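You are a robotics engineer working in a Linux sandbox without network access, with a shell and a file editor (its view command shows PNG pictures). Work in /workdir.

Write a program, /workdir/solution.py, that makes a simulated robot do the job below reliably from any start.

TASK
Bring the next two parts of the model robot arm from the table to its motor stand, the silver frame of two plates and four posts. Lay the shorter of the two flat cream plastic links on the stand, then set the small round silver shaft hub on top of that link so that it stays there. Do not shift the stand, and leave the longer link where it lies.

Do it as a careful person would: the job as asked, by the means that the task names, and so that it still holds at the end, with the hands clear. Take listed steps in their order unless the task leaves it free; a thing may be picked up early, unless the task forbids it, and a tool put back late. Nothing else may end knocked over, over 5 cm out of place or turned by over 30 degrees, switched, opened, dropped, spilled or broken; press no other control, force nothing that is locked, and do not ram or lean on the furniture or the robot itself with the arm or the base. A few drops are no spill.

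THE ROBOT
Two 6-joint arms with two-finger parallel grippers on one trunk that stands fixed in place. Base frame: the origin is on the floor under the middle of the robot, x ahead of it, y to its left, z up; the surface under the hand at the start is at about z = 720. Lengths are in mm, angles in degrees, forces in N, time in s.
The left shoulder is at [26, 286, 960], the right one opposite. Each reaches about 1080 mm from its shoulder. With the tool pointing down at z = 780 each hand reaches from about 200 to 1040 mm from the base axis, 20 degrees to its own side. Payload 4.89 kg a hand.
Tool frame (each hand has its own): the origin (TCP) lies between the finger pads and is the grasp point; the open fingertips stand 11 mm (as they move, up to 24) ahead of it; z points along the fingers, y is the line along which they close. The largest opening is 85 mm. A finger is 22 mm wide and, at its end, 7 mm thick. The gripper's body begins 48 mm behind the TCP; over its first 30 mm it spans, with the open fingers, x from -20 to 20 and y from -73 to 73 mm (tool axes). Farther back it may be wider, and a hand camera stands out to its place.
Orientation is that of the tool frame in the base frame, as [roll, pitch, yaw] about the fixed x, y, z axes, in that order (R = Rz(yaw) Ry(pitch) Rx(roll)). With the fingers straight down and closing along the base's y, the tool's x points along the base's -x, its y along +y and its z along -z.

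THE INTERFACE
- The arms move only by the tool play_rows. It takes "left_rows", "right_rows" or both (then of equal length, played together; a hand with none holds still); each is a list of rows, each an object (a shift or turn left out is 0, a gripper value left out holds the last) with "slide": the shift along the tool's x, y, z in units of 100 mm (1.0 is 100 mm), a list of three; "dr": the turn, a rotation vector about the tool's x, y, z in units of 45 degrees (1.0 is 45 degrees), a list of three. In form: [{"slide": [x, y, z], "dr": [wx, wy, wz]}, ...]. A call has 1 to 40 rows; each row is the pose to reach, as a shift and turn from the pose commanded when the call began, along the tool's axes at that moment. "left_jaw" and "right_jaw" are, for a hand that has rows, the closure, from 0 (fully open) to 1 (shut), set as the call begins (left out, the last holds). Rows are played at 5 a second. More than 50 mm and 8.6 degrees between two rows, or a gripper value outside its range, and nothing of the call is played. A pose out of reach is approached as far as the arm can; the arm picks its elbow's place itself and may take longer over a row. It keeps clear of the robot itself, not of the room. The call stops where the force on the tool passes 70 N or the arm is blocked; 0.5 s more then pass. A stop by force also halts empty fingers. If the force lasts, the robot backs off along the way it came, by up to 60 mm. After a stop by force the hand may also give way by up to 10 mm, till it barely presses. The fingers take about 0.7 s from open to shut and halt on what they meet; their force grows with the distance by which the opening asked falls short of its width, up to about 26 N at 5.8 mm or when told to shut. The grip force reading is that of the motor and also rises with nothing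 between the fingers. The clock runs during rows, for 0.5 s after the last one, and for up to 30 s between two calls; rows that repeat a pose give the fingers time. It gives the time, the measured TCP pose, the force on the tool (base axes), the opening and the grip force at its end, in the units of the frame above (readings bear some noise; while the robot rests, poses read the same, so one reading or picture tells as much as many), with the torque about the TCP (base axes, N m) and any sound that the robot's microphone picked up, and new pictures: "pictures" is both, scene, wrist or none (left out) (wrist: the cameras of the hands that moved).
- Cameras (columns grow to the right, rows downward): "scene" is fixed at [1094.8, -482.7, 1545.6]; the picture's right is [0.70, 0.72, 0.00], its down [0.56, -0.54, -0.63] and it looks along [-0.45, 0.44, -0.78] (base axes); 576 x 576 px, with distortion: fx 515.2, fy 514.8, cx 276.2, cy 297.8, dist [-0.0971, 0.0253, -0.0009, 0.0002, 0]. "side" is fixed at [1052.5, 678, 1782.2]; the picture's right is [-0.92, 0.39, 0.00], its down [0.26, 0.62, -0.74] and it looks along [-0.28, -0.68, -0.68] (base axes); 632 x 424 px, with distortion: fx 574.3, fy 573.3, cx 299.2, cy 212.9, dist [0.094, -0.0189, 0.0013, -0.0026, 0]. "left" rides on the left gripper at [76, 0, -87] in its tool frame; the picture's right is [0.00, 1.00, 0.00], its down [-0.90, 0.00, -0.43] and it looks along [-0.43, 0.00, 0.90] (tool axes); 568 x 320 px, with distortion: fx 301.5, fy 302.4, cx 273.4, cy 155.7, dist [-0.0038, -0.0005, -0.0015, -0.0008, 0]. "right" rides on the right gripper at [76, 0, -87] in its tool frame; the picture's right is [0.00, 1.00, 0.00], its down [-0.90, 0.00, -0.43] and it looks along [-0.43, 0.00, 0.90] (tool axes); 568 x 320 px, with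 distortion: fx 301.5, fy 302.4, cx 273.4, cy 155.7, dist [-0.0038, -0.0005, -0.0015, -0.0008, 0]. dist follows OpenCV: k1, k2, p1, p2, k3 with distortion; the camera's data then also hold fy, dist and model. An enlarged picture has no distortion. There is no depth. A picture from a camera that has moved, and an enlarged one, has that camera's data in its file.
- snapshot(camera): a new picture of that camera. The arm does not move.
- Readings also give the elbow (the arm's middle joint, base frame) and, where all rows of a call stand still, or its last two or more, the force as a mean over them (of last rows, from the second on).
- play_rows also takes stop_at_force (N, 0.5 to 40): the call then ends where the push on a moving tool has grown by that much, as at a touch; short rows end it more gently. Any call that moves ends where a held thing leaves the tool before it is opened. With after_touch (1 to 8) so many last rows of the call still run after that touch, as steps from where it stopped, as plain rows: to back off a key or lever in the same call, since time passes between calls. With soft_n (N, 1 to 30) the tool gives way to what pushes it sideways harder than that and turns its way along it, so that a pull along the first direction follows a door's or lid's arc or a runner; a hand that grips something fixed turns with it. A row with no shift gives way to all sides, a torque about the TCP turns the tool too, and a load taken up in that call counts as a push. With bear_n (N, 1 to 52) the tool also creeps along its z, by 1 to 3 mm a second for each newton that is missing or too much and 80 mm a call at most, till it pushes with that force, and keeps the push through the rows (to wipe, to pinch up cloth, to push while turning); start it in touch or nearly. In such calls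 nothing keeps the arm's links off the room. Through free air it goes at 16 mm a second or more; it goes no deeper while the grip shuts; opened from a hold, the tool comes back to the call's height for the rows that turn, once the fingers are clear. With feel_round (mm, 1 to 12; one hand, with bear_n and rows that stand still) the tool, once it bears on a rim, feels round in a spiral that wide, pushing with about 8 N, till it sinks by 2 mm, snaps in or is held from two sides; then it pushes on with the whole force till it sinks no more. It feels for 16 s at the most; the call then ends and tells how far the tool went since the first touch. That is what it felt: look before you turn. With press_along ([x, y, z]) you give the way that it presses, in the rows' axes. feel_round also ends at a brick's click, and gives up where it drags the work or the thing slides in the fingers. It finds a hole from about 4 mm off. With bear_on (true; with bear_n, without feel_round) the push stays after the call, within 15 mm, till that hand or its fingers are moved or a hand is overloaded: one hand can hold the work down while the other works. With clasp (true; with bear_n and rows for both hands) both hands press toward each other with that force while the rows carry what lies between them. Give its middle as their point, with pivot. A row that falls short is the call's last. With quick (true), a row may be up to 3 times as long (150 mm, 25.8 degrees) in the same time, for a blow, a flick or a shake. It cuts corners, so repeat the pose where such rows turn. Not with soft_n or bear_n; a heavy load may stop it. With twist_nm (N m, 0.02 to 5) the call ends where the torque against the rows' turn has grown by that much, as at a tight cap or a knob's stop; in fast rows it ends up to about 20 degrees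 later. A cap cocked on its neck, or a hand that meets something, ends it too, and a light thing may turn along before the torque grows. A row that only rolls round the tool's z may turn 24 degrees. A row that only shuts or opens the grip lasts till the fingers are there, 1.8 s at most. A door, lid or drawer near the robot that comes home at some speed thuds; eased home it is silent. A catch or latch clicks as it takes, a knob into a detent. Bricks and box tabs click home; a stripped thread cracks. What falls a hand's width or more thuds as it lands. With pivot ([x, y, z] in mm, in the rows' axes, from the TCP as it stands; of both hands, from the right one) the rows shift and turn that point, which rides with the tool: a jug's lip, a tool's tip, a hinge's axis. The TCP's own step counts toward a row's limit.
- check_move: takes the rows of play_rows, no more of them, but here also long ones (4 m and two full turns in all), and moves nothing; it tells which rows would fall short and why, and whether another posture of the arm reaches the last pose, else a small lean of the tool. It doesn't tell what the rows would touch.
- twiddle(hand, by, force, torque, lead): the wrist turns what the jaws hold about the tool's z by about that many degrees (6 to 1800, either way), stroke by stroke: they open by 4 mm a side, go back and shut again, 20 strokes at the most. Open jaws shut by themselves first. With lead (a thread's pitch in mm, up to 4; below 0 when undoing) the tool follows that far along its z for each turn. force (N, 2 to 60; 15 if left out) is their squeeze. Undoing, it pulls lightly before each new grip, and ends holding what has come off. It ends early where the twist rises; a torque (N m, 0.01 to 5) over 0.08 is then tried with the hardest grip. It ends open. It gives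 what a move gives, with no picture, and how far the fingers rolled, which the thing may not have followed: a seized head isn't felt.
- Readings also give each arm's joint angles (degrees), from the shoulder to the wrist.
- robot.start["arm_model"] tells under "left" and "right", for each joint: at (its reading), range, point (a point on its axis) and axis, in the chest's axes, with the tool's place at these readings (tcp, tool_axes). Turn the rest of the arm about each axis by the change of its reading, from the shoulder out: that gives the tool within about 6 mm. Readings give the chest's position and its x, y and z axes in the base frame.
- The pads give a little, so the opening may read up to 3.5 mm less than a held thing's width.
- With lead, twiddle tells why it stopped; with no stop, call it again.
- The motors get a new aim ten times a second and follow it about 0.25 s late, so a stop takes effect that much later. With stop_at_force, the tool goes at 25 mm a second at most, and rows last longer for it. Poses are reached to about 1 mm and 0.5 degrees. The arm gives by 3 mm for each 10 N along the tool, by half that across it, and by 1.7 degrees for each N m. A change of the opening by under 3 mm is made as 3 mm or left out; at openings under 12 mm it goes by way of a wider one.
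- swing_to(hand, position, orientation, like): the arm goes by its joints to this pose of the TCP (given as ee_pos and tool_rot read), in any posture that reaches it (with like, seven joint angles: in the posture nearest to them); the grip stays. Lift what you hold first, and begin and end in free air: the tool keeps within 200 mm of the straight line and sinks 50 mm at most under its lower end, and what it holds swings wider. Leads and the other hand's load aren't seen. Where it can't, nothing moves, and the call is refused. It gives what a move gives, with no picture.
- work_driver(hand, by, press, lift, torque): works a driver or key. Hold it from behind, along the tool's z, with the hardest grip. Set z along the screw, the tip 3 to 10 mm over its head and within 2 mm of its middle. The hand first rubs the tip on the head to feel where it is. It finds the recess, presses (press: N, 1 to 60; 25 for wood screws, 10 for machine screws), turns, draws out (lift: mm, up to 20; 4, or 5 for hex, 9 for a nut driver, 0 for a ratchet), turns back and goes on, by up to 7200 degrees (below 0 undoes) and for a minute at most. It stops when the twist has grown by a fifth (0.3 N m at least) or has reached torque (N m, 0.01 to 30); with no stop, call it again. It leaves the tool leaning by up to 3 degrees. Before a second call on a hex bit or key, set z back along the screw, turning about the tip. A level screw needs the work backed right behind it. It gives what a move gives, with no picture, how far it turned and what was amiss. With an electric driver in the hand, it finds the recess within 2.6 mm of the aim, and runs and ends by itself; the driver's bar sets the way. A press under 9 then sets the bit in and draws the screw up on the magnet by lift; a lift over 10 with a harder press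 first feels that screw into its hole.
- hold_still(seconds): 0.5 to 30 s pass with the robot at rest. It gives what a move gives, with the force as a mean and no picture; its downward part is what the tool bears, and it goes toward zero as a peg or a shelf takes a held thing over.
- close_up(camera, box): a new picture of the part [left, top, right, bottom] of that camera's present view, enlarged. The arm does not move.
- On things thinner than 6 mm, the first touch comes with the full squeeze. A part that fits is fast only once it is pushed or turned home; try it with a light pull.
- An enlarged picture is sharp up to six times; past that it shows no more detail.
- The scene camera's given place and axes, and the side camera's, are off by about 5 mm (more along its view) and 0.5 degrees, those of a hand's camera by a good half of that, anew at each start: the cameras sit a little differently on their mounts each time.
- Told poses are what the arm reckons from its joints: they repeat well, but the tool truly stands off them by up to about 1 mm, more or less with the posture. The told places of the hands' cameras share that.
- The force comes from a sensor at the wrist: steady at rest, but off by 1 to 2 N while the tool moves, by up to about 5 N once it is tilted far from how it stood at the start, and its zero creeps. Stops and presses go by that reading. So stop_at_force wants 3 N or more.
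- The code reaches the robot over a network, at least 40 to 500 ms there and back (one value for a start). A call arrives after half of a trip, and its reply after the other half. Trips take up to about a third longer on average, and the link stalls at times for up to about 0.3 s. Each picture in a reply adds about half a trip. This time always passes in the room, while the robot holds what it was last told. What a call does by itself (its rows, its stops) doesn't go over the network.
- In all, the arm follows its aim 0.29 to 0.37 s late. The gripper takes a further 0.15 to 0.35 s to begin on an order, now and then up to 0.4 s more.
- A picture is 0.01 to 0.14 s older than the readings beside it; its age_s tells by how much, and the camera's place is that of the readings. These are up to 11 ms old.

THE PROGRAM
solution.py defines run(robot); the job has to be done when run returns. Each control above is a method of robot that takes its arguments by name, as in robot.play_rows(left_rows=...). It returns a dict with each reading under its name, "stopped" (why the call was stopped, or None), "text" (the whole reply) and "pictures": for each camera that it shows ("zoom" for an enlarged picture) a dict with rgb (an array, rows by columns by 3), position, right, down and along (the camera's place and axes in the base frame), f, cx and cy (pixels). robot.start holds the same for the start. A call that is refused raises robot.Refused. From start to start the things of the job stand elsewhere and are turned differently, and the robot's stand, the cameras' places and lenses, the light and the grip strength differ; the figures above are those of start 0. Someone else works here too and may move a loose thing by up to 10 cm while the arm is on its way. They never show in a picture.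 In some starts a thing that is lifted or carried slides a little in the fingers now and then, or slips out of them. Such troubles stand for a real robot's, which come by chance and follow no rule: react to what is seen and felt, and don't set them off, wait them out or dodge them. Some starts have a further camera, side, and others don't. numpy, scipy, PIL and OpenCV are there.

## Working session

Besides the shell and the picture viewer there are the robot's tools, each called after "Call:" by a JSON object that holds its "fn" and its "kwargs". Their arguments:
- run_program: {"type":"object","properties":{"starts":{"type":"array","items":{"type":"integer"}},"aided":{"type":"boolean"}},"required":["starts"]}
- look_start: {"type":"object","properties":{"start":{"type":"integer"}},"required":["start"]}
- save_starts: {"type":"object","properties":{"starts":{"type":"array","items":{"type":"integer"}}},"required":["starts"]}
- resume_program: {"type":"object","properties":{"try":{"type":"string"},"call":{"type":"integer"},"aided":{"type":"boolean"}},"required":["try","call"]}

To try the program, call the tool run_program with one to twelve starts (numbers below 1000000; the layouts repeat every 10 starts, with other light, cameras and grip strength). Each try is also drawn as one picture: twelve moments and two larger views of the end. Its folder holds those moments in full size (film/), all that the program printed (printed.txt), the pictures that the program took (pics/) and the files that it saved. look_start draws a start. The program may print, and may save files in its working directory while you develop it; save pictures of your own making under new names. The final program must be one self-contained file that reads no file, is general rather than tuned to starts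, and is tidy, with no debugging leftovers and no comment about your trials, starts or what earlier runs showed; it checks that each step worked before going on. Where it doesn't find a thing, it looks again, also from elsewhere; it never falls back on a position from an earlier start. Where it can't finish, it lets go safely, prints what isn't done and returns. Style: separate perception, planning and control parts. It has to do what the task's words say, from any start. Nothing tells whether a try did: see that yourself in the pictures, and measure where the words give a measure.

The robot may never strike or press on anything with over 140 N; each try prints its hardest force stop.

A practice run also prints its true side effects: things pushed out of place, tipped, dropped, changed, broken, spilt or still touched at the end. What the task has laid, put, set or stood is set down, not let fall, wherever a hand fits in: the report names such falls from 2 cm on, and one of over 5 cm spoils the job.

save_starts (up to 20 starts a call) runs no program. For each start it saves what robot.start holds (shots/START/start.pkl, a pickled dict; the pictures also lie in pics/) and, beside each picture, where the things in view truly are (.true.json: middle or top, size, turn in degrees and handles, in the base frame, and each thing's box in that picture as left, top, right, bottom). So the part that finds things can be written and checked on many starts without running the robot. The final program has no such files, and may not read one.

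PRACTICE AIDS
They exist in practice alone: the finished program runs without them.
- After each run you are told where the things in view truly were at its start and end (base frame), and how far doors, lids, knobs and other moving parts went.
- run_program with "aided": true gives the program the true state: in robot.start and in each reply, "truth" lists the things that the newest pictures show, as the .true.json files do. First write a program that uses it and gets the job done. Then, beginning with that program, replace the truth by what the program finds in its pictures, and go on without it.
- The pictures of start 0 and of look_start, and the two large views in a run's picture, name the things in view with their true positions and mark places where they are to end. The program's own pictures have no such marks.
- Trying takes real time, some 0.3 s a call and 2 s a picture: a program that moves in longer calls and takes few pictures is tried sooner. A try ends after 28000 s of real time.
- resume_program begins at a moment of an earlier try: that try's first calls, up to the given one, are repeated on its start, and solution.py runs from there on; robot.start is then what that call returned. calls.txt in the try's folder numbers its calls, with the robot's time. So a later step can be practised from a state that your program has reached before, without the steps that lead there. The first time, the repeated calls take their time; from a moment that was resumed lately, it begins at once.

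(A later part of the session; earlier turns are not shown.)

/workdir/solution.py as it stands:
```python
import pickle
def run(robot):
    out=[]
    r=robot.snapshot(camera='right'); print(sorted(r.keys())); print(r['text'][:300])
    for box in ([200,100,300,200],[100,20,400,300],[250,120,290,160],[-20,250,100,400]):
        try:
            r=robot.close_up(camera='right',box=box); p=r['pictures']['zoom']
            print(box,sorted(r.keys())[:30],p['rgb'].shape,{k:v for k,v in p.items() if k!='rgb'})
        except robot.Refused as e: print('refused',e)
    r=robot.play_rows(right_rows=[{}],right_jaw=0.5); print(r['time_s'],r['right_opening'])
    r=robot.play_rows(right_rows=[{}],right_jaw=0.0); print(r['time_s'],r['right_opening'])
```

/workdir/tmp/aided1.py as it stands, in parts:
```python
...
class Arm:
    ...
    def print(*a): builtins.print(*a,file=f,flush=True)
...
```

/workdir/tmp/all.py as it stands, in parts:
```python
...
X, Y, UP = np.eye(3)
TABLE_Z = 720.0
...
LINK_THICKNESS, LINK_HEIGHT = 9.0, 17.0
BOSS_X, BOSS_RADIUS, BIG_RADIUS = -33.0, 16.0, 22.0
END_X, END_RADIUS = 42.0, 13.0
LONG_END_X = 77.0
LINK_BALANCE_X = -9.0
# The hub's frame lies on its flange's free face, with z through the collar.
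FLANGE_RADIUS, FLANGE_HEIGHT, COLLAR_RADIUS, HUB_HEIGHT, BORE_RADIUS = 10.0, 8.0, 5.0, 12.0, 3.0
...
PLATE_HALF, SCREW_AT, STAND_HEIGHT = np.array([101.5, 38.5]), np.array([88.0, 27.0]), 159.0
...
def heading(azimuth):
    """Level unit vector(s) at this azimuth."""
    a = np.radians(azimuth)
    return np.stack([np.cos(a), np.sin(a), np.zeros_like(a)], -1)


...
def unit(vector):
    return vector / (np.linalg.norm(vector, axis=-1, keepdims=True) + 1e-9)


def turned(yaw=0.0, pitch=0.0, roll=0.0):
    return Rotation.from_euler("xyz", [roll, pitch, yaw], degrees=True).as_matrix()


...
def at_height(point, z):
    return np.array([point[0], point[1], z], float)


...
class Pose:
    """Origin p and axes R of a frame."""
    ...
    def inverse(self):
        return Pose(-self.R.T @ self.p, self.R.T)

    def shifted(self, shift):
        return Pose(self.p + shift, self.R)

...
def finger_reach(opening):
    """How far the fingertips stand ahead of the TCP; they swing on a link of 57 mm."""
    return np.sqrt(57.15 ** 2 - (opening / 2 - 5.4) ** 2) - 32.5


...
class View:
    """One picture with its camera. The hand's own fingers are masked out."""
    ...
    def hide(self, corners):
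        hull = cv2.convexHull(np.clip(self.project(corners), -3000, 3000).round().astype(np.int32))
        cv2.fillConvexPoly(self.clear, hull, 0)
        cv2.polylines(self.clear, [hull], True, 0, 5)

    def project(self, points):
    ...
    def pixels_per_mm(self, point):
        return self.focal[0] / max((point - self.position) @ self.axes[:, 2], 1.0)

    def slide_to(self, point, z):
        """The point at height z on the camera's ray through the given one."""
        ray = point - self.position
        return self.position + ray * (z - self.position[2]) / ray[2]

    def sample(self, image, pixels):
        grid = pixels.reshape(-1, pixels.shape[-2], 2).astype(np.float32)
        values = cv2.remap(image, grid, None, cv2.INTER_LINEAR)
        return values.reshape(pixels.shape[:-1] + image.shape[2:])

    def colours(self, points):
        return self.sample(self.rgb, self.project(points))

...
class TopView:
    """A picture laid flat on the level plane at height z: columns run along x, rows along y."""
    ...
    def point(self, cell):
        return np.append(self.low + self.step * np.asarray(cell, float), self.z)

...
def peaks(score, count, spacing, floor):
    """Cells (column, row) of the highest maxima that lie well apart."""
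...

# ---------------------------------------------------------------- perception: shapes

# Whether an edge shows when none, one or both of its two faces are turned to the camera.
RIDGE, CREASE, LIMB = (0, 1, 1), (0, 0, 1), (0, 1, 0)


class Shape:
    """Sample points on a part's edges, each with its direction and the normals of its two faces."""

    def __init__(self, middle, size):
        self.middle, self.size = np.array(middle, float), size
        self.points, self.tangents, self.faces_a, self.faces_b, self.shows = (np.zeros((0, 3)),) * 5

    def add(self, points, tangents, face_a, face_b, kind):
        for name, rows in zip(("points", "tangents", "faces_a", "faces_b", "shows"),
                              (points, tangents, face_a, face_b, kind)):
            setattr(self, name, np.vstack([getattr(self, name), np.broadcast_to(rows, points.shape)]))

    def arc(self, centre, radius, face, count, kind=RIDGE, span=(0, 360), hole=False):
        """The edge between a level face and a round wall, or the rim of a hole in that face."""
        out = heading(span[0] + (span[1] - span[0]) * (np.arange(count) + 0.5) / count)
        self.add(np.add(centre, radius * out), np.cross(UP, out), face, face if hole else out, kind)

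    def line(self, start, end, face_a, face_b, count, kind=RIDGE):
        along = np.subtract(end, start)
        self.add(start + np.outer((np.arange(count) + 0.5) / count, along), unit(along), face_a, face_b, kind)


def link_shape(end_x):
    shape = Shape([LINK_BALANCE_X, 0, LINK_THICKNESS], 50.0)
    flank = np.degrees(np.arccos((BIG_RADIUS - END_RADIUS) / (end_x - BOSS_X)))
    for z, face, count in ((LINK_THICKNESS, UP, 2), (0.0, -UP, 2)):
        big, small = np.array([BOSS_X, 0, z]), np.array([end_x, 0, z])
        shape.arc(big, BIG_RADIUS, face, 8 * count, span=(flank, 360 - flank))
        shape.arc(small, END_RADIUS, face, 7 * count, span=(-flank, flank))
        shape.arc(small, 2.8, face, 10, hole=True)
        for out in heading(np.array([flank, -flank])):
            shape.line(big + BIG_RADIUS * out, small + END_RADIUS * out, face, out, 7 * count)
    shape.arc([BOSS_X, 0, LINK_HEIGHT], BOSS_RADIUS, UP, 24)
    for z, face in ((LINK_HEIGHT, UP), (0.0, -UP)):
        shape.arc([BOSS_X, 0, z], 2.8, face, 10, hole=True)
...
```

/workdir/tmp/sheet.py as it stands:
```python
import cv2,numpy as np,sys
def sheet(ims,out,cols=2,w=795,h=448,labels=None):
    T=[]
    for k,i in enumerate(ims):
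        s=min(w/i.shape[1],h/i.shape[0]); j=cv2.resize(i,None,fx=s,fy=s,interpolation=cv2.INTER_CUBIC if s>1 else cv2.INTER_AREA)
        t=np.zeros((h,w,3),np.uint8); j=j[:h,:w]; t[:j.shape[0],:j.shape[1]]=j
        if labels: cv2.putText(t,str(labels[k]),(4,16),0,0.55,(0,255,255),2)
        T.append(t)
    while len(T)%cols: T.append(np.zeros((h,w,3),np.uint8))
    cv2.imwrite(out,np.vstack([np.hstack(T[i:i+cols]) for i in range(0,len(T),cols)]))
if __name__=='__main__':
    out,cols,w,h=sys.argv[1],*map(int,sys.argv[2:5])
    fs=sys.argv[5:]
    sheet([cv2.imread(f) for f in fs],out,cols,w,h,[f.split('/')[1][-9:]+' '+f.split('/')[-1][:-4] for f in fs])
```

Call:
{"fn": "run_program", "kwargs": {"starts": [0], "aided": true}}

```text
start 0: the program ran to its end; ended at 6 s after 7 calls; force stops 0; side effects: none; picture: runs/006_start0/film.png
truly, at the start (base frame, mm): short link middle [653.0, -132.0, 728.0], turned -164.0 degrees; motor stand middle [997.0, -146.0, 799.0], turned -98.0 degrees; shaft hub middle [622.0, 30.0, 726.0], turned 55.0 degrees; power supply plug middle [775.0, 98.0, 757.0], turned -90.0 degrees; left outlet box switch middle [776.0, 162.0, 750.0], turned to 10.0 degrees (shut -10.0, open 10.0); long link middle [600.0, -421.0, 728.0], turned -90.0 degrees; power supply cord middle [749.0, 53.0, 735.0]; printed wheel middle [772.0, -252.0, 760.0], turned to 0.0 degrees (shut 0.0, open 360.0)
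truly, at the end (base frame, mm): short link middle [653.0, -132.0, 728.0], turned -164.0 degrees; motor stand middle [997.0, -146.0, 799.0], turned -98.0 degrees; shaft hub middle [622.0, 30.0, 726.0], turned 55.0 degrees; power supply plug middle [775.0, 98.0, 757.0], turned -90.0 degrees; left outlet box switch middle [776.0, 162.0, 750.0], turned to 10.0 degrees (shut -10.0, open 10.0); long link middle [600.0, -421.0, 728.0], turned -90.0 degrees; power supply cord middle [749.0, 53.0, 735.0]; printed wheel middle [772.0, -252.0, 760.0], turned to 0.0 degrees (shut 0.0, open 360.0)
truly, parts that move: left outlet box switch turns from -10 (shut) to 10 (open) degrees: 10 at the start, 10 to 10 on the way, 10 at the end; printed wheel turns from 0 (shut) to 360 (open) degrees: 0 at the start, 0 to 0 on the way, 0 at the end
['pictures', 'stopped', 'taken', 'text', 'truth']
taken
[200, 100, 300, 200] ['3.20 times; it has an f, cx and cy of its own', 'pictures', 'stopped', 'text', 'truth'] (319, 568, 3) {'position': array([ 438.4, -301.3, 1209.3]), 'right': array([-1.2e-03,  1.0e+00,  2.0e-04]), 'down': array([0.903 , 0.001 , 0.4297]), 'along': array([ 4.297e-01,  6.000e-04, -9.030e-01]), 'f': 964.4, 'cx': 358.7, 'cy': 177.5, 'age_s': 0.064}
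[100, 20, 400, 300] ['1.14 times; it has an f, cx and cy of its own', 'pictures', 'stopped', 'text', 'truth'] (319, 568, 3) {'position': array([ 438.4, -301.4, 1209.4]), 'right': array([-1.2e-03,  1.0e+00,  1.0e-04]), 'down': array([0.9029, 0.001 , 0.4298]), 'along': array([ 4.298e-01,  5.000e-04, -9.029e-01]), 'f': 343.8, 'cx': 310.5, 'cy': 154.1, 'age_s': 0.089}
[250, 120, 290, 160] ['8.00 times; it has an f, cx and cy of its own', 'pictures', 'stopped', 'text', 'truth'] (319, 568, 3) {'position': array([ 438.3, -301.4, 1209.5]), 'right': array([-1.2e-03,  1.0e+00,  1.0e-04]), 'down': array([0.9029, 0.001 , 0.4298]), 'along': array([ 4.298e-01,  6.000e-04, -9.029e-01]), 'f': 2411.9, 'cx': 311.1, 'cy': 284.8, 'age_s': 0.088}
refused -20 is not a number from 0 to 568
4.4 42.3
6.1 85.1
```

```bash
cd /workdir; cp tmp/aided1.py solution.py; python3 - <<'E'
s=open('src/p1_perception.py').read()
head=s[:s.index('# ---------------------------------------------------------------- perception: shapes')]
head=head.replace('''    def slide_to(self, point, z):
        """The point at height z on the camera's ray through the given one."""
        ray = point - self.position
        return self.position + ray * (z - self.position[2]) / ray[2]
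''','''    def ground(self, pixels, z):
        """Where the rays through these pixels meet the level plane at height z, distortion aside."""
        rays = np.c_[(pixels - self.centre) / self.focal, np.ones(len(pixels))] @ self.axes.T
        return self.position + rays * (z - self.position[2]) / np.minimum(rays[:, 2:], -0.4)

    def footprint(self, z):
        """The lowest and highest corner of a box round what shows of the level plane at height z."""
        rows, columns = self.clear.shape
        corners = self.ground(np.array([[0, 0], [columns, 0], [0, rows], [columns, rows]]), z)
        return corners.min(0), corners.max(0)
''')
tail='''# ---------------------------------------------------------------- perception: shapes

# Whether an edge shows when none, one or both of its two faces are turned to the camera.
RIDGE, LIMB = (0, 1, 1), (0, 1, 0)


class Shape:
    """Sample points on a thing's edges, each with its direction and the normals of its two faces."""

    def __init__(self, middle, size):
        self.middle, self.size = np.array(middle, float), size
        self.samples = np.zeros((5, 0, 3))

    @property
    def points(self):
        return self.samples[0]

    def add(self, *columns):
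        self.samples = np.hstack([self.samples, np.array(np.broadcast_arrays(*columns))])

    def arc(self, centre, radius, face, count, span=(0, 360), shelter=0.0):
        """The edge between a level face and a round wall; shelter (degrees) hides it from behind."""
        out = heading(span[0] + (span[1] - span[0]) * (np.arange(count) + 0.5) / count)
        wall = out * np.cos(np.radians(shelter)) + face * np.sin(np.radians(shelter))
        self.add(np.add(centre, radius * out), np.cross(UP, out), face, wall, RIDGE)

    def hole(self, centre, radius, face, count):
        self.arc(centre, radius, face, count, shelter=90.0)

    def line(self, start, end, face_a, face_b, count, kind=RIDGE):
        along = np.subtract(end, start)
        self.add(start + np.outer((np.arange(count) + 0.5) / count, along), unit(along), face_a, face_b, kind)

    def quarters(self):
        """The shape's two ends and two sides, as shapes of their own."""
        low, high = self.points[:, :2].min(0), self.points[:, :2].max(0)
        x, y = ((self.points[:, :2] - (low + high) / 2) / (high - low)).T
        sectors = np.round(np.arctan2(y, x) / (np.pi / 2)).astype(int) % 4
        for sector in range(4):
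            quarter = Shape(self.middle, self.size)
            quarter.samples = self.samples[:, sectors == sector]
            yield quarter

    def lowest(self, pose):
        return float(pose(self.points)[:, 2].min())

    def resting(self, middle, axes, floor):
        """The pose with these axes that lies on the floor under the given middle."""
        pose = Pose(middle - axes @ self.middle, axes)
        return pose.shifted((floor - self.lowest(pose)) * UP)


def link_shape():
    shape = Shape([LINK_BALANCE_X, 0, LINK_THICKNESS], 50.0)
    flank = np.degrees(np.arccos((BIG_RADIUS - END_RADIUS) / (END_X - BOSS_X)))
    for z, face in ((LINK_THICKNESS, UP), (0.0, -UP)):
        big, small = np.array([BOSS_X, 0, z]), np.array([END_X, 0, z])
        shape.arc(big, BIG_RADIUS, face, 16, span=(flank, 360 - flank))
        shape.arc(small, END_RADIUS, face, 14, span=(-flank, flank))
        shape.hole(small, 2.8, face, 10)
        for out in heading(np.array([flank, -flank])):
            shape.line(big + BIG_RADIUS * out, small + END_RADIUS * out, face, out, 14)
    shape.arc([BOSS_X, 0, LINK_HEIGHT], BOSS_RADIUS, UP, 24, shelter=45.0)
    for z, face in ((LINK_HEIGHT, UP), (0.0, -UP)):
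        shape.hole([BOSS_X, 0, z], 2.8, face, 10)
        for offset in (-10, 10):
            shape.hole([BOSS_X + offset, 0, z], 1.5, face, 4)
    return shape


def hub_shape():
    shape = Shape([0, 0, HUB_HEIGHT / 2], FLANGE_RADIUS)
    shape.arc([0, 0, 0], FLANGE_RADIUS, -UP, 24)
    shape.arc([0, 0, FLANGE_HEIGHT], FLANGE_RADIUS, UP, 24)
    shape.arc([0, 0, HUB_HEIGHT], COLLAR_RADIUS, UP, 16, shelter=50.0)
    shape.hole([0, 0, HUB_HEIGHT], BORE_RADIUS, UP, 12)
    shape.hole([0, 0, 0], BORE_RADIUS, -UP, 12)
    for angle in np.arange(0.0, 360.0, 15.0):
        out, faces = heading(angle), heading(angle + np.array([-7.5, 7.5]))
        shape.line(FLANGE_RADIUS * out, FLANGE_RADIUS * out + FLANGE_HEIGHT * UP, *faces, 3, LIMB)
        shape.line(COLLAR_RADIUS * out + FLANGE_HEIGHT * UP, COLLAR_RADIUS * out + HUB_HEIGHT * UP, *faces, 1, LIMB)
    return shape


def stand_shape():
    shape = Shape([0, 0, 0], 90.0)
    signs = np.array([[1, 1], [-1, 1], [-1, -1], [1, -1]])
    corners = np.c_[signs * PLATE_HALF, np.zeros(4)]
    for start, end, count in zip(corners, np.roll(corners, -1, 0), (26, 14, 26, 14)):
        shape.line(start, end, UP, UP, count)
    for screw in np.c_[signs * SCREW_AT, np.zeros(4)]:
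        shape.hole(screw, 4.3, UP, 12)
    return shape


def pads_shape(opening):
    """The edges of the finger pads that the hand's camera sees, in the tool frame."""
    shape, tip = Shape([0, 0, 0], 20.0), finger_reach(opening) - 1.4
    for side in (-1, 1):
        rubber, inner, outer = side * (opening / 2 + np.array([0.0, 1.8, 7.3]))
        for start, end, count in (([10.5, inner, tip], [10.5, inner, tip - 36], 12),
                                  ([10.5, outer, tip], [10.5, outer, tip - 36], 12),
                                  ([10.5, inner, tip], [10.5, outer, tip], 6),
                                  ([10.5, inner, tip - 36], [10.5, outer, tip - 36], 6),
                                  ([7, rubber, tip], [-7, rubber, tip], 8),
                                  ([-10.5, rubber, tip - 4], [-10.5, rubber, tip - 25], 12)):
            shape.line(start, end, X, X, count)
    return shape


# ---------------------------------------------------------------- perception: fitting

def edge_matches(shape, origins, axes, views, blur_mm=0.3):
    """For each of many poses: the summed match (-1 to 1 each) of the shape's samples with picture edges,
    how many samples are seen, and how many would be if nothing hid them."""
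    points, tangents, faces_a, faces_b, kinds = shape.samples
    total = showing = seen = 1e-6
    for view in views:
        eye = np.einsum("ni,nij->nj", view.position - origins, axes)
        facing = sum((eye @ faces.T > np.sum(faces * points, 1)).astype(int) for faces in (faces_a, faces_b))
        shows = kinds[np.arange(len(points)), facing]
        used = shows.any(0) | (np.arange(len(points)) == 0)
        placed = points[used] @ axes.transpose(0, 2, 1) + origins[:, None]
        pixels = view.project(placed)
        along = unit(view.project(placed + tangents[used] @ axes.transpose(0, 2, 1)) - pixels)
        blur = float(np.clip(np.round(2 * blur_mm * view.pixels_per_mm(origins[0])) / 2, 0.7, 8))
        field = view.sample(view.field(blur), pixels)
        match = (field[..., 0] * (along[..., 1] ** 2 - along[..., 0] ** 2)
                 - field[..., 1] * 2 * along[..., 0] * along[..., 1])
        weight = shows[:, used] * view.sample(view.clear, pixels)
        total, seen, showing = total + (match * weight).sum(1), seen + weight.sum(1), showing + shows.sum(1)
    return total, seen, showing


def mean_match(total, seen, showing):
    return total / np.maximum(seen, 0.4 * showing)


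def support(shape, pose, views):
    """How well the shape's edges lie on picture edges, from -1 to 1."""
    return float(mean_match(*edge_matches(shape, pose.p[None], pose.R[None], views))[0])


def weakest_support(shape, pose, views):
    """The support of the shape's worst quarter: look-alikes, such as the longer link, fail on one."""
    return min(support(quarter, pose, views) for quarter in shape.quarters())


def evidence(shape, pose, views):
    """A score for telling poses apart: each edge that is found adds to it, each missing one takes from it."""
    total, seen, _ = edge_matches(shape, pose.p[None], pose.R[None], views)
    return float(total[0] - 0.3 * seen[0])


def fit(shape, pose, views, shift, turn=0.0, rise=0.0, rock=0.0, rounds=12):
    """The best supported pose near the given one, by a narrowing random search.

    shift and rise are the level and upright spreads of the search, turn and rock those of its turns
    about the vertical and about level axes.
    """
    random = np.random.default_rng(0)
    spread = np.array([shift, shift, rise, rock, rock, turn], float)
    count = 40 * np.count_nonzero(spread)
    mean, cloud, middle = np.zeros(6), np.diag(spread), pose(shape.middle)
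    for k in range(rounds):
        steps = mean + random.standard_normal((count, len(cloud))) @ cloud
        steps[0] = mean
        axes = Rotation.from_rotvec(steps[:, 3:], degrees=True).as_matrix() @ pose.R
        origins = middle + steps[:, :3] - axes @ shape.middle
        blur_mm = min(shift / 3, shape.size / 12) if k < rounds // 3 else 0.3
        order = np.argsort(-mean_match(*edge_matches(shape, origins, axes, views, blur_mm)))
        elite = steps[order[:count // 8]]
        mean = elite[:len(elite) // 2].mean(0)
        cloud = np.vstack([(elite - mean) / np.sqrt(len(elite)), np.diag(spread) * 0.4 * 0.7 ** k])
    return Pose(origins[order[0]], axes[order[0]])


def outline_matches(shape, face_z, top, yaws, count):
    """Upright poses at which the edges of the shape's face at face_z match the top view, best first."""
    on_face = (np.abs(shape.points[:, 2] - face_z) < 0.01) & (shape.samples[2, :, 2] > 0.5)
    points, tangents = shape.points[on_face] / top.step, shape.samples[1, on_face]
    field = top.field()
    rows, columns = field.shape[:2]
    margin = int(np.abs(points).max() * 1.5) + 2
    cos2, sin2 = (np.pad(cv2.GaussianBlur(part, (0, 0), 0.6), margin) for part in cv2.split(field))
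    best, best_yaw = np.full((rows, columns), -1.0, np.float32), np.zeros((rows, columns))
    for yaw in yaws:
        score = np.zeros((rows, columns), np.float32)
        cells = (points @ turned(yaw).T).round().astype(int) + margin
        for (u, v, _), (tx, ty, _) in zip(cells, tangents @ turned(yaw).T):
            window = np.s_[v:v + rows, u:u + columns]
            cv2.scaleAdd(cos2[window], (ty * ty - tx * tx) / len(cells), score, score)
            cv2.scaleAdd(sin2[window], -2 * tx * ty / len(cells), score, score)
        best_yaw[score > best] = yaw
        best = np.maximum(best, score)
    return [Pose(top.point(cell) - face_z * UP, turned(best_yaw[cell[::-1]]))
            for cell in peaks(best, count, 0.8 * shape.size / top.step, 0.1)]


def camera_shift(view, tool, opening):
    """How far the hand's camera truly sits from its told place, in tool axes, as the finger pads show."""
    pads = pads_shape(opening)
    seen = fit(pads, tool, [view], 3.0, rise=3.0)
    return tool.R.T @ (tool.p - seen.p) if support(pads, seen, [view]) > 0.45 else None


'''
open('src/p1_perception.py','w').write(head+tail)
s=open('src/p0_head.py').read().replace('LONG_END_X = 77.0\n','')
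open('src/p0_head.py','w').write(s)
E
cat > src/p2_things.py <<'E'
# ---------------------------------------------------------------- perception: things

@dataclass(eq=False)
class Thing:
    """What is needed to find a thing and to tell how it lies."""
    name: str
    shape: Shape
    face_z: float       # the height of the face whose outline is searched for
    cell: float         # the cell size of that search
    yaws: range         # and the turns that it tries
    skin: np.ndarray    # points that show the thing's colour
    yellow: tuple       # the range of log(green / blue) there
    rests: tuple        # the attitudes in which it lies on a level surface, upright first

    def has_colour(self, pose, view):
        red, green, blue = np.log(np.median(view.colours(pose(self.skin)), 0) + 10)
        return abs(red - green) < 0.15 and self.yellow[0] < green - blue < self.yellow[1]

    def sightings(self, view, floor):
        """Where it seems to lie flat on the level surface at height floor, the likeliest first."""
        top = TopView(view, floor + self.face_z, *view.footprint(floor + self.face_z), self.cell)
        poses = [self.follow(pose, [view]) for pose in outline_matches(self.shape, self.face_z, top, self.yaws, 6)]
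        scored = [(weakest_support(self.shape, pose, [view]), pose) for pose in poses if self.has_colour(pose, view)]
        return [pose for score, pose in sorted(scored, key=lambda pair: -pair[0]) if score > 0.3]

    def follow(self, pose, views):
        """The best level shift and turn of a known pose; its height is kept."""
        found = fit(self.shape, pose, views, 3.0, turn=2.0, rise=self.shape.size / 40)
        return Pose(at_height(found.p, pose.p[2]), found.R)

    def recognise(self, guess, views, floor):
        """The full pose that explains pictures from several sides best, or None where it isn't there."""
        seeds = [self.shape.resting(guess(self.shape.middle), turned(guess.yaw) @ rest, floor) for rest in self.rests]
        poses = [fit(self.shape, seed, views, 3.0, turn=3.0, rise=2.0, rock=3.0) for seed in seeds]
        pose = max(poses, key=lambda pose: evidence(self.shape, pose, views))
        sure = weakest_support(self.shape, pose, views) > 0.35 and any(self.has_colour(pose, view) for view in views)
        return pose if sure else None


LINK = Thing("short link", link_shape(), LINK_THICKNESS, 2.5, range(0, 360, 5),
             np.array([[x, y, LINK_THICKNESS / 2] for x in range(-10, 36, 5) for y in (-6, 0, 6)]), (-0.02, 0.35),
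             (turned(), turned(pitch=6.3, roll=180.0)))
HUB = Thing("shaft hub", hub_shape(), FLANGE_HEIGHT, 1.2, range(1),
            7 * heading(np.arange(0, 360, 20)) + FLANGE_HEIGHT / 2 * UP, (-0.08, 0.16),
            (turned(), turned(roll=180.0), *(turned(yaw, pitch=90.0) for yaw in range(0, 360, 20))))
STAND = Thing("motor stand", stand_shape(), 0.0, 2.5, range(0, 180, 2),
              np.array([[x, y, 0.0] for x in range(-70, 71, 10) for y in (-32, 32)]), (-0.12, 0.12), (turned(),))


class Clutter:
    """A map of the bench: wherever edges show, or nothing has been seen, something may stand."""
    LOW, HIGH, CELL = np.array([250.0, -700.0]), np.array([1200.0, 450.0]), 3.0
    HEIGHT = 80.0

    def __init__(self):
        xs, ys = np.meshgrid(*(np.arange(low, high, self.CELL) for low, high in zip(self.LOW, self.HIGH)))
        self.places = np.dstack([xs, ys, np.full_like(xs, TABLE_Z)])
        self.busy = np.ones(xs.shape, np.uint8)

    def cells(self, points):
        cells = ((np.asarray(points)[..., :2] - self.LOW) / self.CELL).round().astype(np.int32)
        return np.clip(cells, 0, np.array(self.busy.shape[::-1]) - 1)

    def update(self, view):
        top = TopView(view, TABLE_Z, self.LOW, self.HIGH, self.CELL)
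        self.busy = np.where(top.clear > 0, np.linalg.norm(top.field(), axis=2) > 0.6, self.busy).astype(np.uint8)

    def erase(self, points):
        """Clear the place of a thing that is about to be taken."""
        hull = cv2.convexHull(self.cells(points))
        cv2.fillConvexPoly(self.busy, hull, 0)
        cv2.polylines(self.busy, [hull], True, 0, 7)

    def room(self):
        """Each cell's distance from the nearest busy one."""
        return self.CELL * cv2.distanceTransform(1 - self.busy, cv2.DIST_L2, 3)

    def at(self, image, points):
        cells = self.cells(points)
        return image[cells[..., 1], cells[..., 0]]

    def clearest_spot(self, on_table):
        """The roomiest place near a given one that no edge, such as the table's own, parts from it."""
        room = self.room()
        _, regions = cv2.connectedComponents((room > 7).astype(np.uint8))
        distance = np.linalg.norm(self.places - on_table, axis=2)
        home = regions.flat[np.argmax(np.where(distance < 40, room, -1))]
        score = np.where((regions == home) & (distance < 250), np.minimum(room, 100) - 0.1 * distance, -np.inf)
        return self.places.reshape(-1, 3)[np.argmax(score)]


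E
cat > tmp/common.py <<'E'
import sys,pickle,glob,time,numpy as np,cv2
sys.path.insert(0,'/workdir/tmp')
from sheet import sheet
src=''.join(open(f).read() for f in sorted(glob.glob('/workdir/src/p*.py')))
open('/workdir/tmp/all.py','w').write(src); exec(compile(src,'/workdir/tmp/all.py','exec'))
np.set_printoptions(precision=1,suppress=True)
def toolof(r): return Pose(np.array(r['right_ee_pos']),Rotation.from_euler('xyz',r['right_tool_rot'],degrees=True).as_matrix())
def viewof(r,off=np.zeros(3)):
    p=dict(r['pictures']['right']); p['position']=p['position']+toolof(r).R@off
    return View(p,toolof(r),r['right_opening'])
def calib(L): r=L[0]; return camera_shift(View(r['pictures']['right']),toolof(r),r['right_opening'])
def truthof(r,name):
    t=[t for t in r['truth'] if t['name']==name]
    if not t: return None
    t=t[0]; c=np.array(t['centre'],float)
    if name=='motor stand': return Pose(at_height(c,879),turned(t['yaw']))
    if t['tilt']>20: return None
    return Pose(at_height(c,t['foot_top_z'][0]),turned(t['yaw']))
def draw(view,items,scale=2,mask=True):
    im=view.rgb[:,:,::-1].astype(np.uint8).copy()
    if mask: im[view.clear==0]=im[view.clear==0]//2+np.array([0,0,60],np.uint8)
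    im=cv2.resize(im,None,fx=scale,fy=scale,interpolation=cv2.INTER_CUBIC)
    for shape,pose,col in items:
        eye=pose.inverse()(view.position); P,_,A,B,K=shape.samples
        facing=sum((f@eye>np.sum(f*P,1)).astype(int) for f in (A,B))
        sh=K[np.arange(len(facing)),facing]>0
        for u in (view.project(pose(P[sh]))+.5)*scale-.5: cv2.circle(im,tuple(np.clip(u*8,-9999,99999).round().astype(int)),10,col,-1,cv2.LINE_AA,3)
    return im
E
cat > tmp/t7.py <<'E'
from common import *
ims=[]
for f in sorted(glob.glob('/workdir/runs/005_start*/log.pkl')):
    L=pickle.load(open(f,'rb')); out=[]; off=calib(L)
    def tag(t): return ([r for r in L if r['tag']==t]+[None])[0]
    for t,th,z in (('survey',LINK,720),('survey',HUB,720),('survey_stand',STAND,879),('stand',STAND,879),('placed short link',LINK,879),('placed short link',HUB,896),('placed shaft hub',HUB,896),('placed shaft hub',LINK,879)):
        r=tag(t)
        if r is None: out.append('-|'); continue
        v=viewof(r,off); T=truthof(r,th.name)
        S=th.sightings(v,z)
        out.append(' '.join('%.2f%s'%(weakest_support(th.shape,p,[v]),'' if T and np.linalg.norm(p.p-T.p)<6 else 'X') for p in S)+'|')
    for t,th in (('over short link',STAND),('near short link',STAND),('over shaft hub',LINK),('near shaft hub',LINK)):
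        r=tag(t)
        if r is None: continue
        v=viewof(r,off); T=truthof(r,th.name); H=truthof(r,'short link' if th is STAND else 'shaft hub')
        if H: v.hide(H((LINK if th is STAND else HUB).shape.points))
        p=th.follow(T,[v]); q=th.follow(T.shifted(np.array([15,12,0])),[v]); out.append('%.2f(%.1f) %.2f;'%(support(th.shape,p,[v]),np.linalg.norm(p.p-T.p),support(th.shape,q,[v])))
    print(f.split('/')[3][9:],*out)
    c=Clutter(); v=viewof(L[0],off); c.update(v)
    if len(ims)<12: ims+=[v.rgb[:,:,::-1].astype(np.uint8),np.dstack([c.busy.T[30:200,50:350]*255]*3)]
sheet(ims,'/workdir/tmp/a.png',4,426,240)
E
cd tmp; time python3 t7.py
```

```text
10 0.71| 0.67| 0.49| 0.74| 0.71| | 0.42| 0.31| 0.89(2.9) 0.70; 0.90(2.4) 0.00; 0.30(2.7) 0.25; 0.16(6.9) 0.17;
11 0.72| 0.70 0.34X 0.31X| 0.40| 0.85| 0.68| | 0.44| | 0.86(1.2) 0.12; 0.87(1.6) 0.88; 0.24(1.7) 0.15; 0.10(7.0) 0.08;
12 0.65| 0.73 0.32X| 0.50| 0.78| 0.67| | 0.58| 0.57| 0.90(2.6) 0.89; 0.84(1.7) 0.18; 0.67(2.1) 0.67; 0.58(2.0) 0.60;
13 0.59| 0.56| 0.78| 0.73| 0.68| | 0.56| 0.43| 0.85(2.3) 0.87; 0.88(2.1) 0.04; 0.72(1.7) 0.72; 0.59(1.4) 0.54;Traceback (most recent call last):
  File "/workdir/tmp/t7.py", line 17, in <module>
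    p=th.follow(T,[v]); q=th.follow(T.shifted(np.array([15,12,0])),[v]); out.append('%.2f(%.1f) %.2f;'%(support(th.shape,p,[v]),np.linalg.norm(p.p-T.p),support(th.shape,q,[v])))
  File "/workdir/tmp/all.py", line 442, in follow
    found = fit(self.shape, pose, views, 3.0, turn=2.0, rise=self.shape.size / 40)
  File "/workdir/tmp/all.py", line 372, in fit
    mean, cloud, middle = np.zeros(6), np.diag(spread), pose(shape.middle)
                                                        ~~~~^^^^^^^^^^^^^^
TypeError: 'NoneType' object is not callable

real	0m14.064s
user	0m13.924s
sys	0m0.272s
```

View /workdir/tmp/a.png

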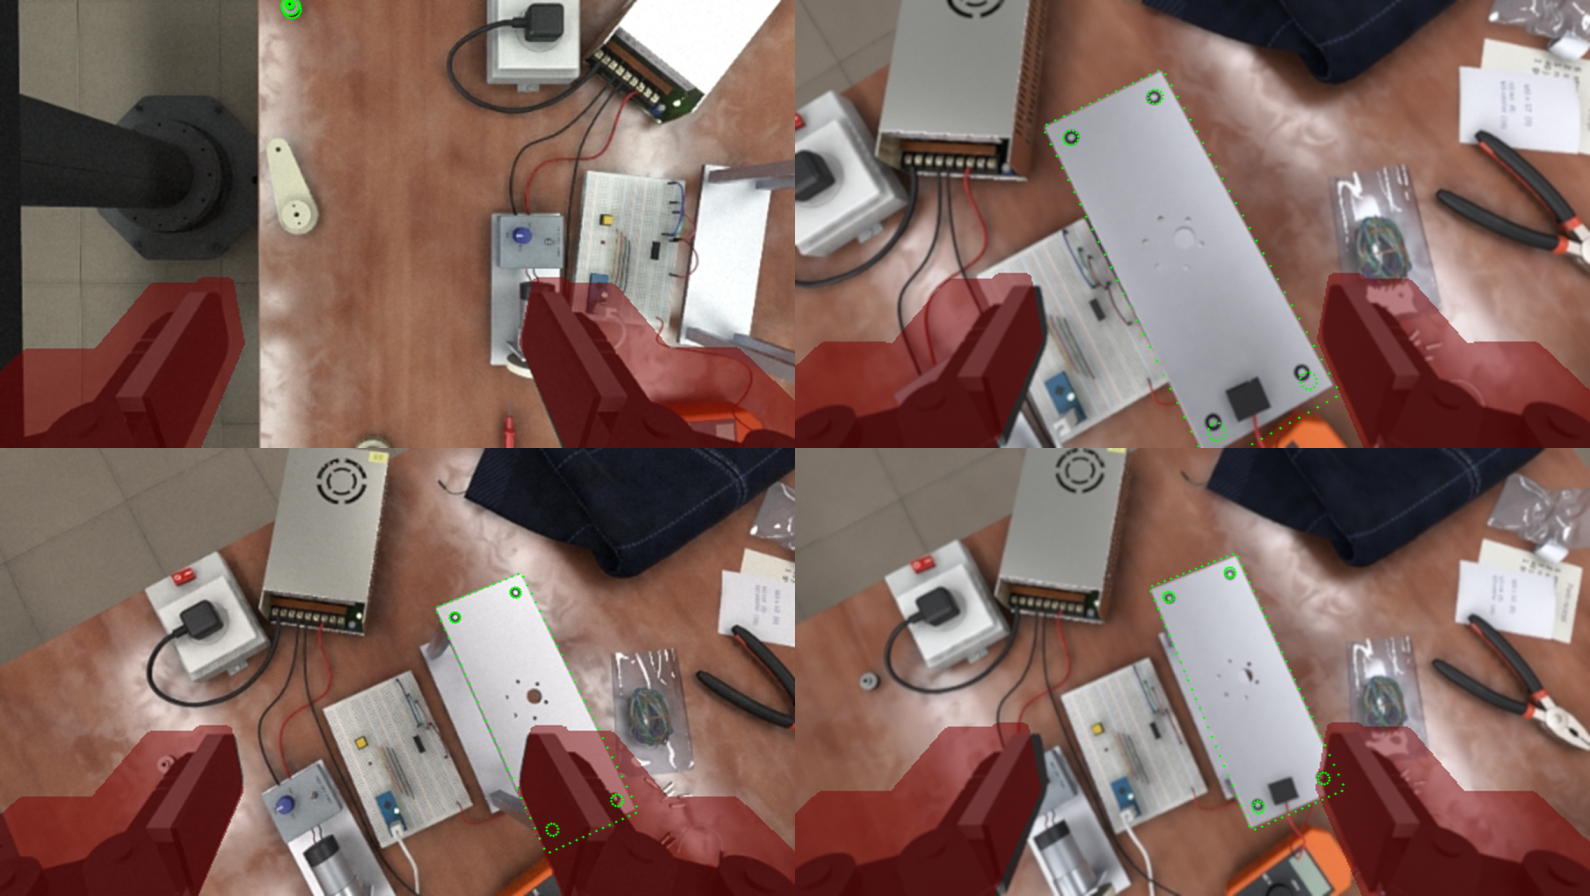

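```bash
cd /workdir/tmp; sed -i "s/        if H: v.hide/        if T is None: continue\n        if H: v.hide/" t7.py; python3 t7.py
```

```text
10 0.71| 0.67| 0.49| 0.74| 0.71| | 0.42| 0.31| 0.89(2.9) 0.70; 0.90(2.4) 0.00; 0.30(2.7) 0.25; 0.16(6.9) 0.17;
11 0.72| 0.70 0.34X 0.31X| 0.40| 0.85| 0.68| | 0.44| | 0.86(1.2) 0.12; 0.87(1.6) 0.88; 0.24(1.7) 0.15; 0.10(7.0) 0.08;
12 0.65| 0.73 0.32X| 0.50| 0.78| 0.67| | 0.58| 0.57| 0.90(2.6) 0.89; 0.84(1.7) 0.18; 0.67(2.1) 0.67; 0.58(2.0) 0.60;
13 0.59| 0.56| 0.78| 0.73| 0.68| | 0.56| 0.43| 0.85(2.3) 0.87; 0.88(2.1) 0.04; 0.72(1.7) 0.72; 0.59(1.4) 0.54;
14 0.66| 0.71| 0.52| 0.73| 0.39X| | 0.49| | 0.76(2.5) 0.47; 0.86(2.2) 0.08;
3 0.53| 0.61| 0.78| 0.72| 0.68| | 0.56| 0.53| 0.89(2.5) 0.89; 0.89(2.3) 0.08; 0.74(1.9) 0.74; 0.69(1.9) 0.69;
4 0.68| 0.72| 0.46| 0.70| 0.67| | 0.45| | 0.86(1.6) 0.21; 0.88(1.4) 0.88; 0.23(1.9) 0.19; 0.14(6.5) 0.14;
5 0.73| 0.69| | 0.57| 0.66| | 0.41| | 0.75(1.9) 0.81; 0.51(1.3) 0.55; 0.16(2.1) 0.18; 0.08(3.3) 0.10;
6 0.69| 0.65| 0.46| 0.68| 0.68| | 0.43| 0.41| 0.86(1.2) 0.05; 0.88(0.9) 0.88; 0.31(0.9) 0.23; 0.15(1.5) 0.09;
7 0.72| 0.68| 0.55| 0.73| 0.63| | 0.39| 0.53| 0.89(1.9) 0.37; 0.89(2.0) 0.14; 0.68(1.2) 0.68; 0.60(1.5) 0.60;
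8 0.72| 0.64 0.40X| 0.54| 0.74| 0.68| | 0.58| 0.59| 0.83(1.3) 0.56; 0.82(1.3) 0.05; 0.70(0.5) 0.70; 0.62(0.9) 0.62;
9 0.68| 0.58| 0.47| 0.75| 0.64| | 0.50| 0.54| 0.86(1.4) 0.08; 0.88(1.6) 0.11; 0.68(1.9) 0.68; 0.62(2.0) 0.62;
```

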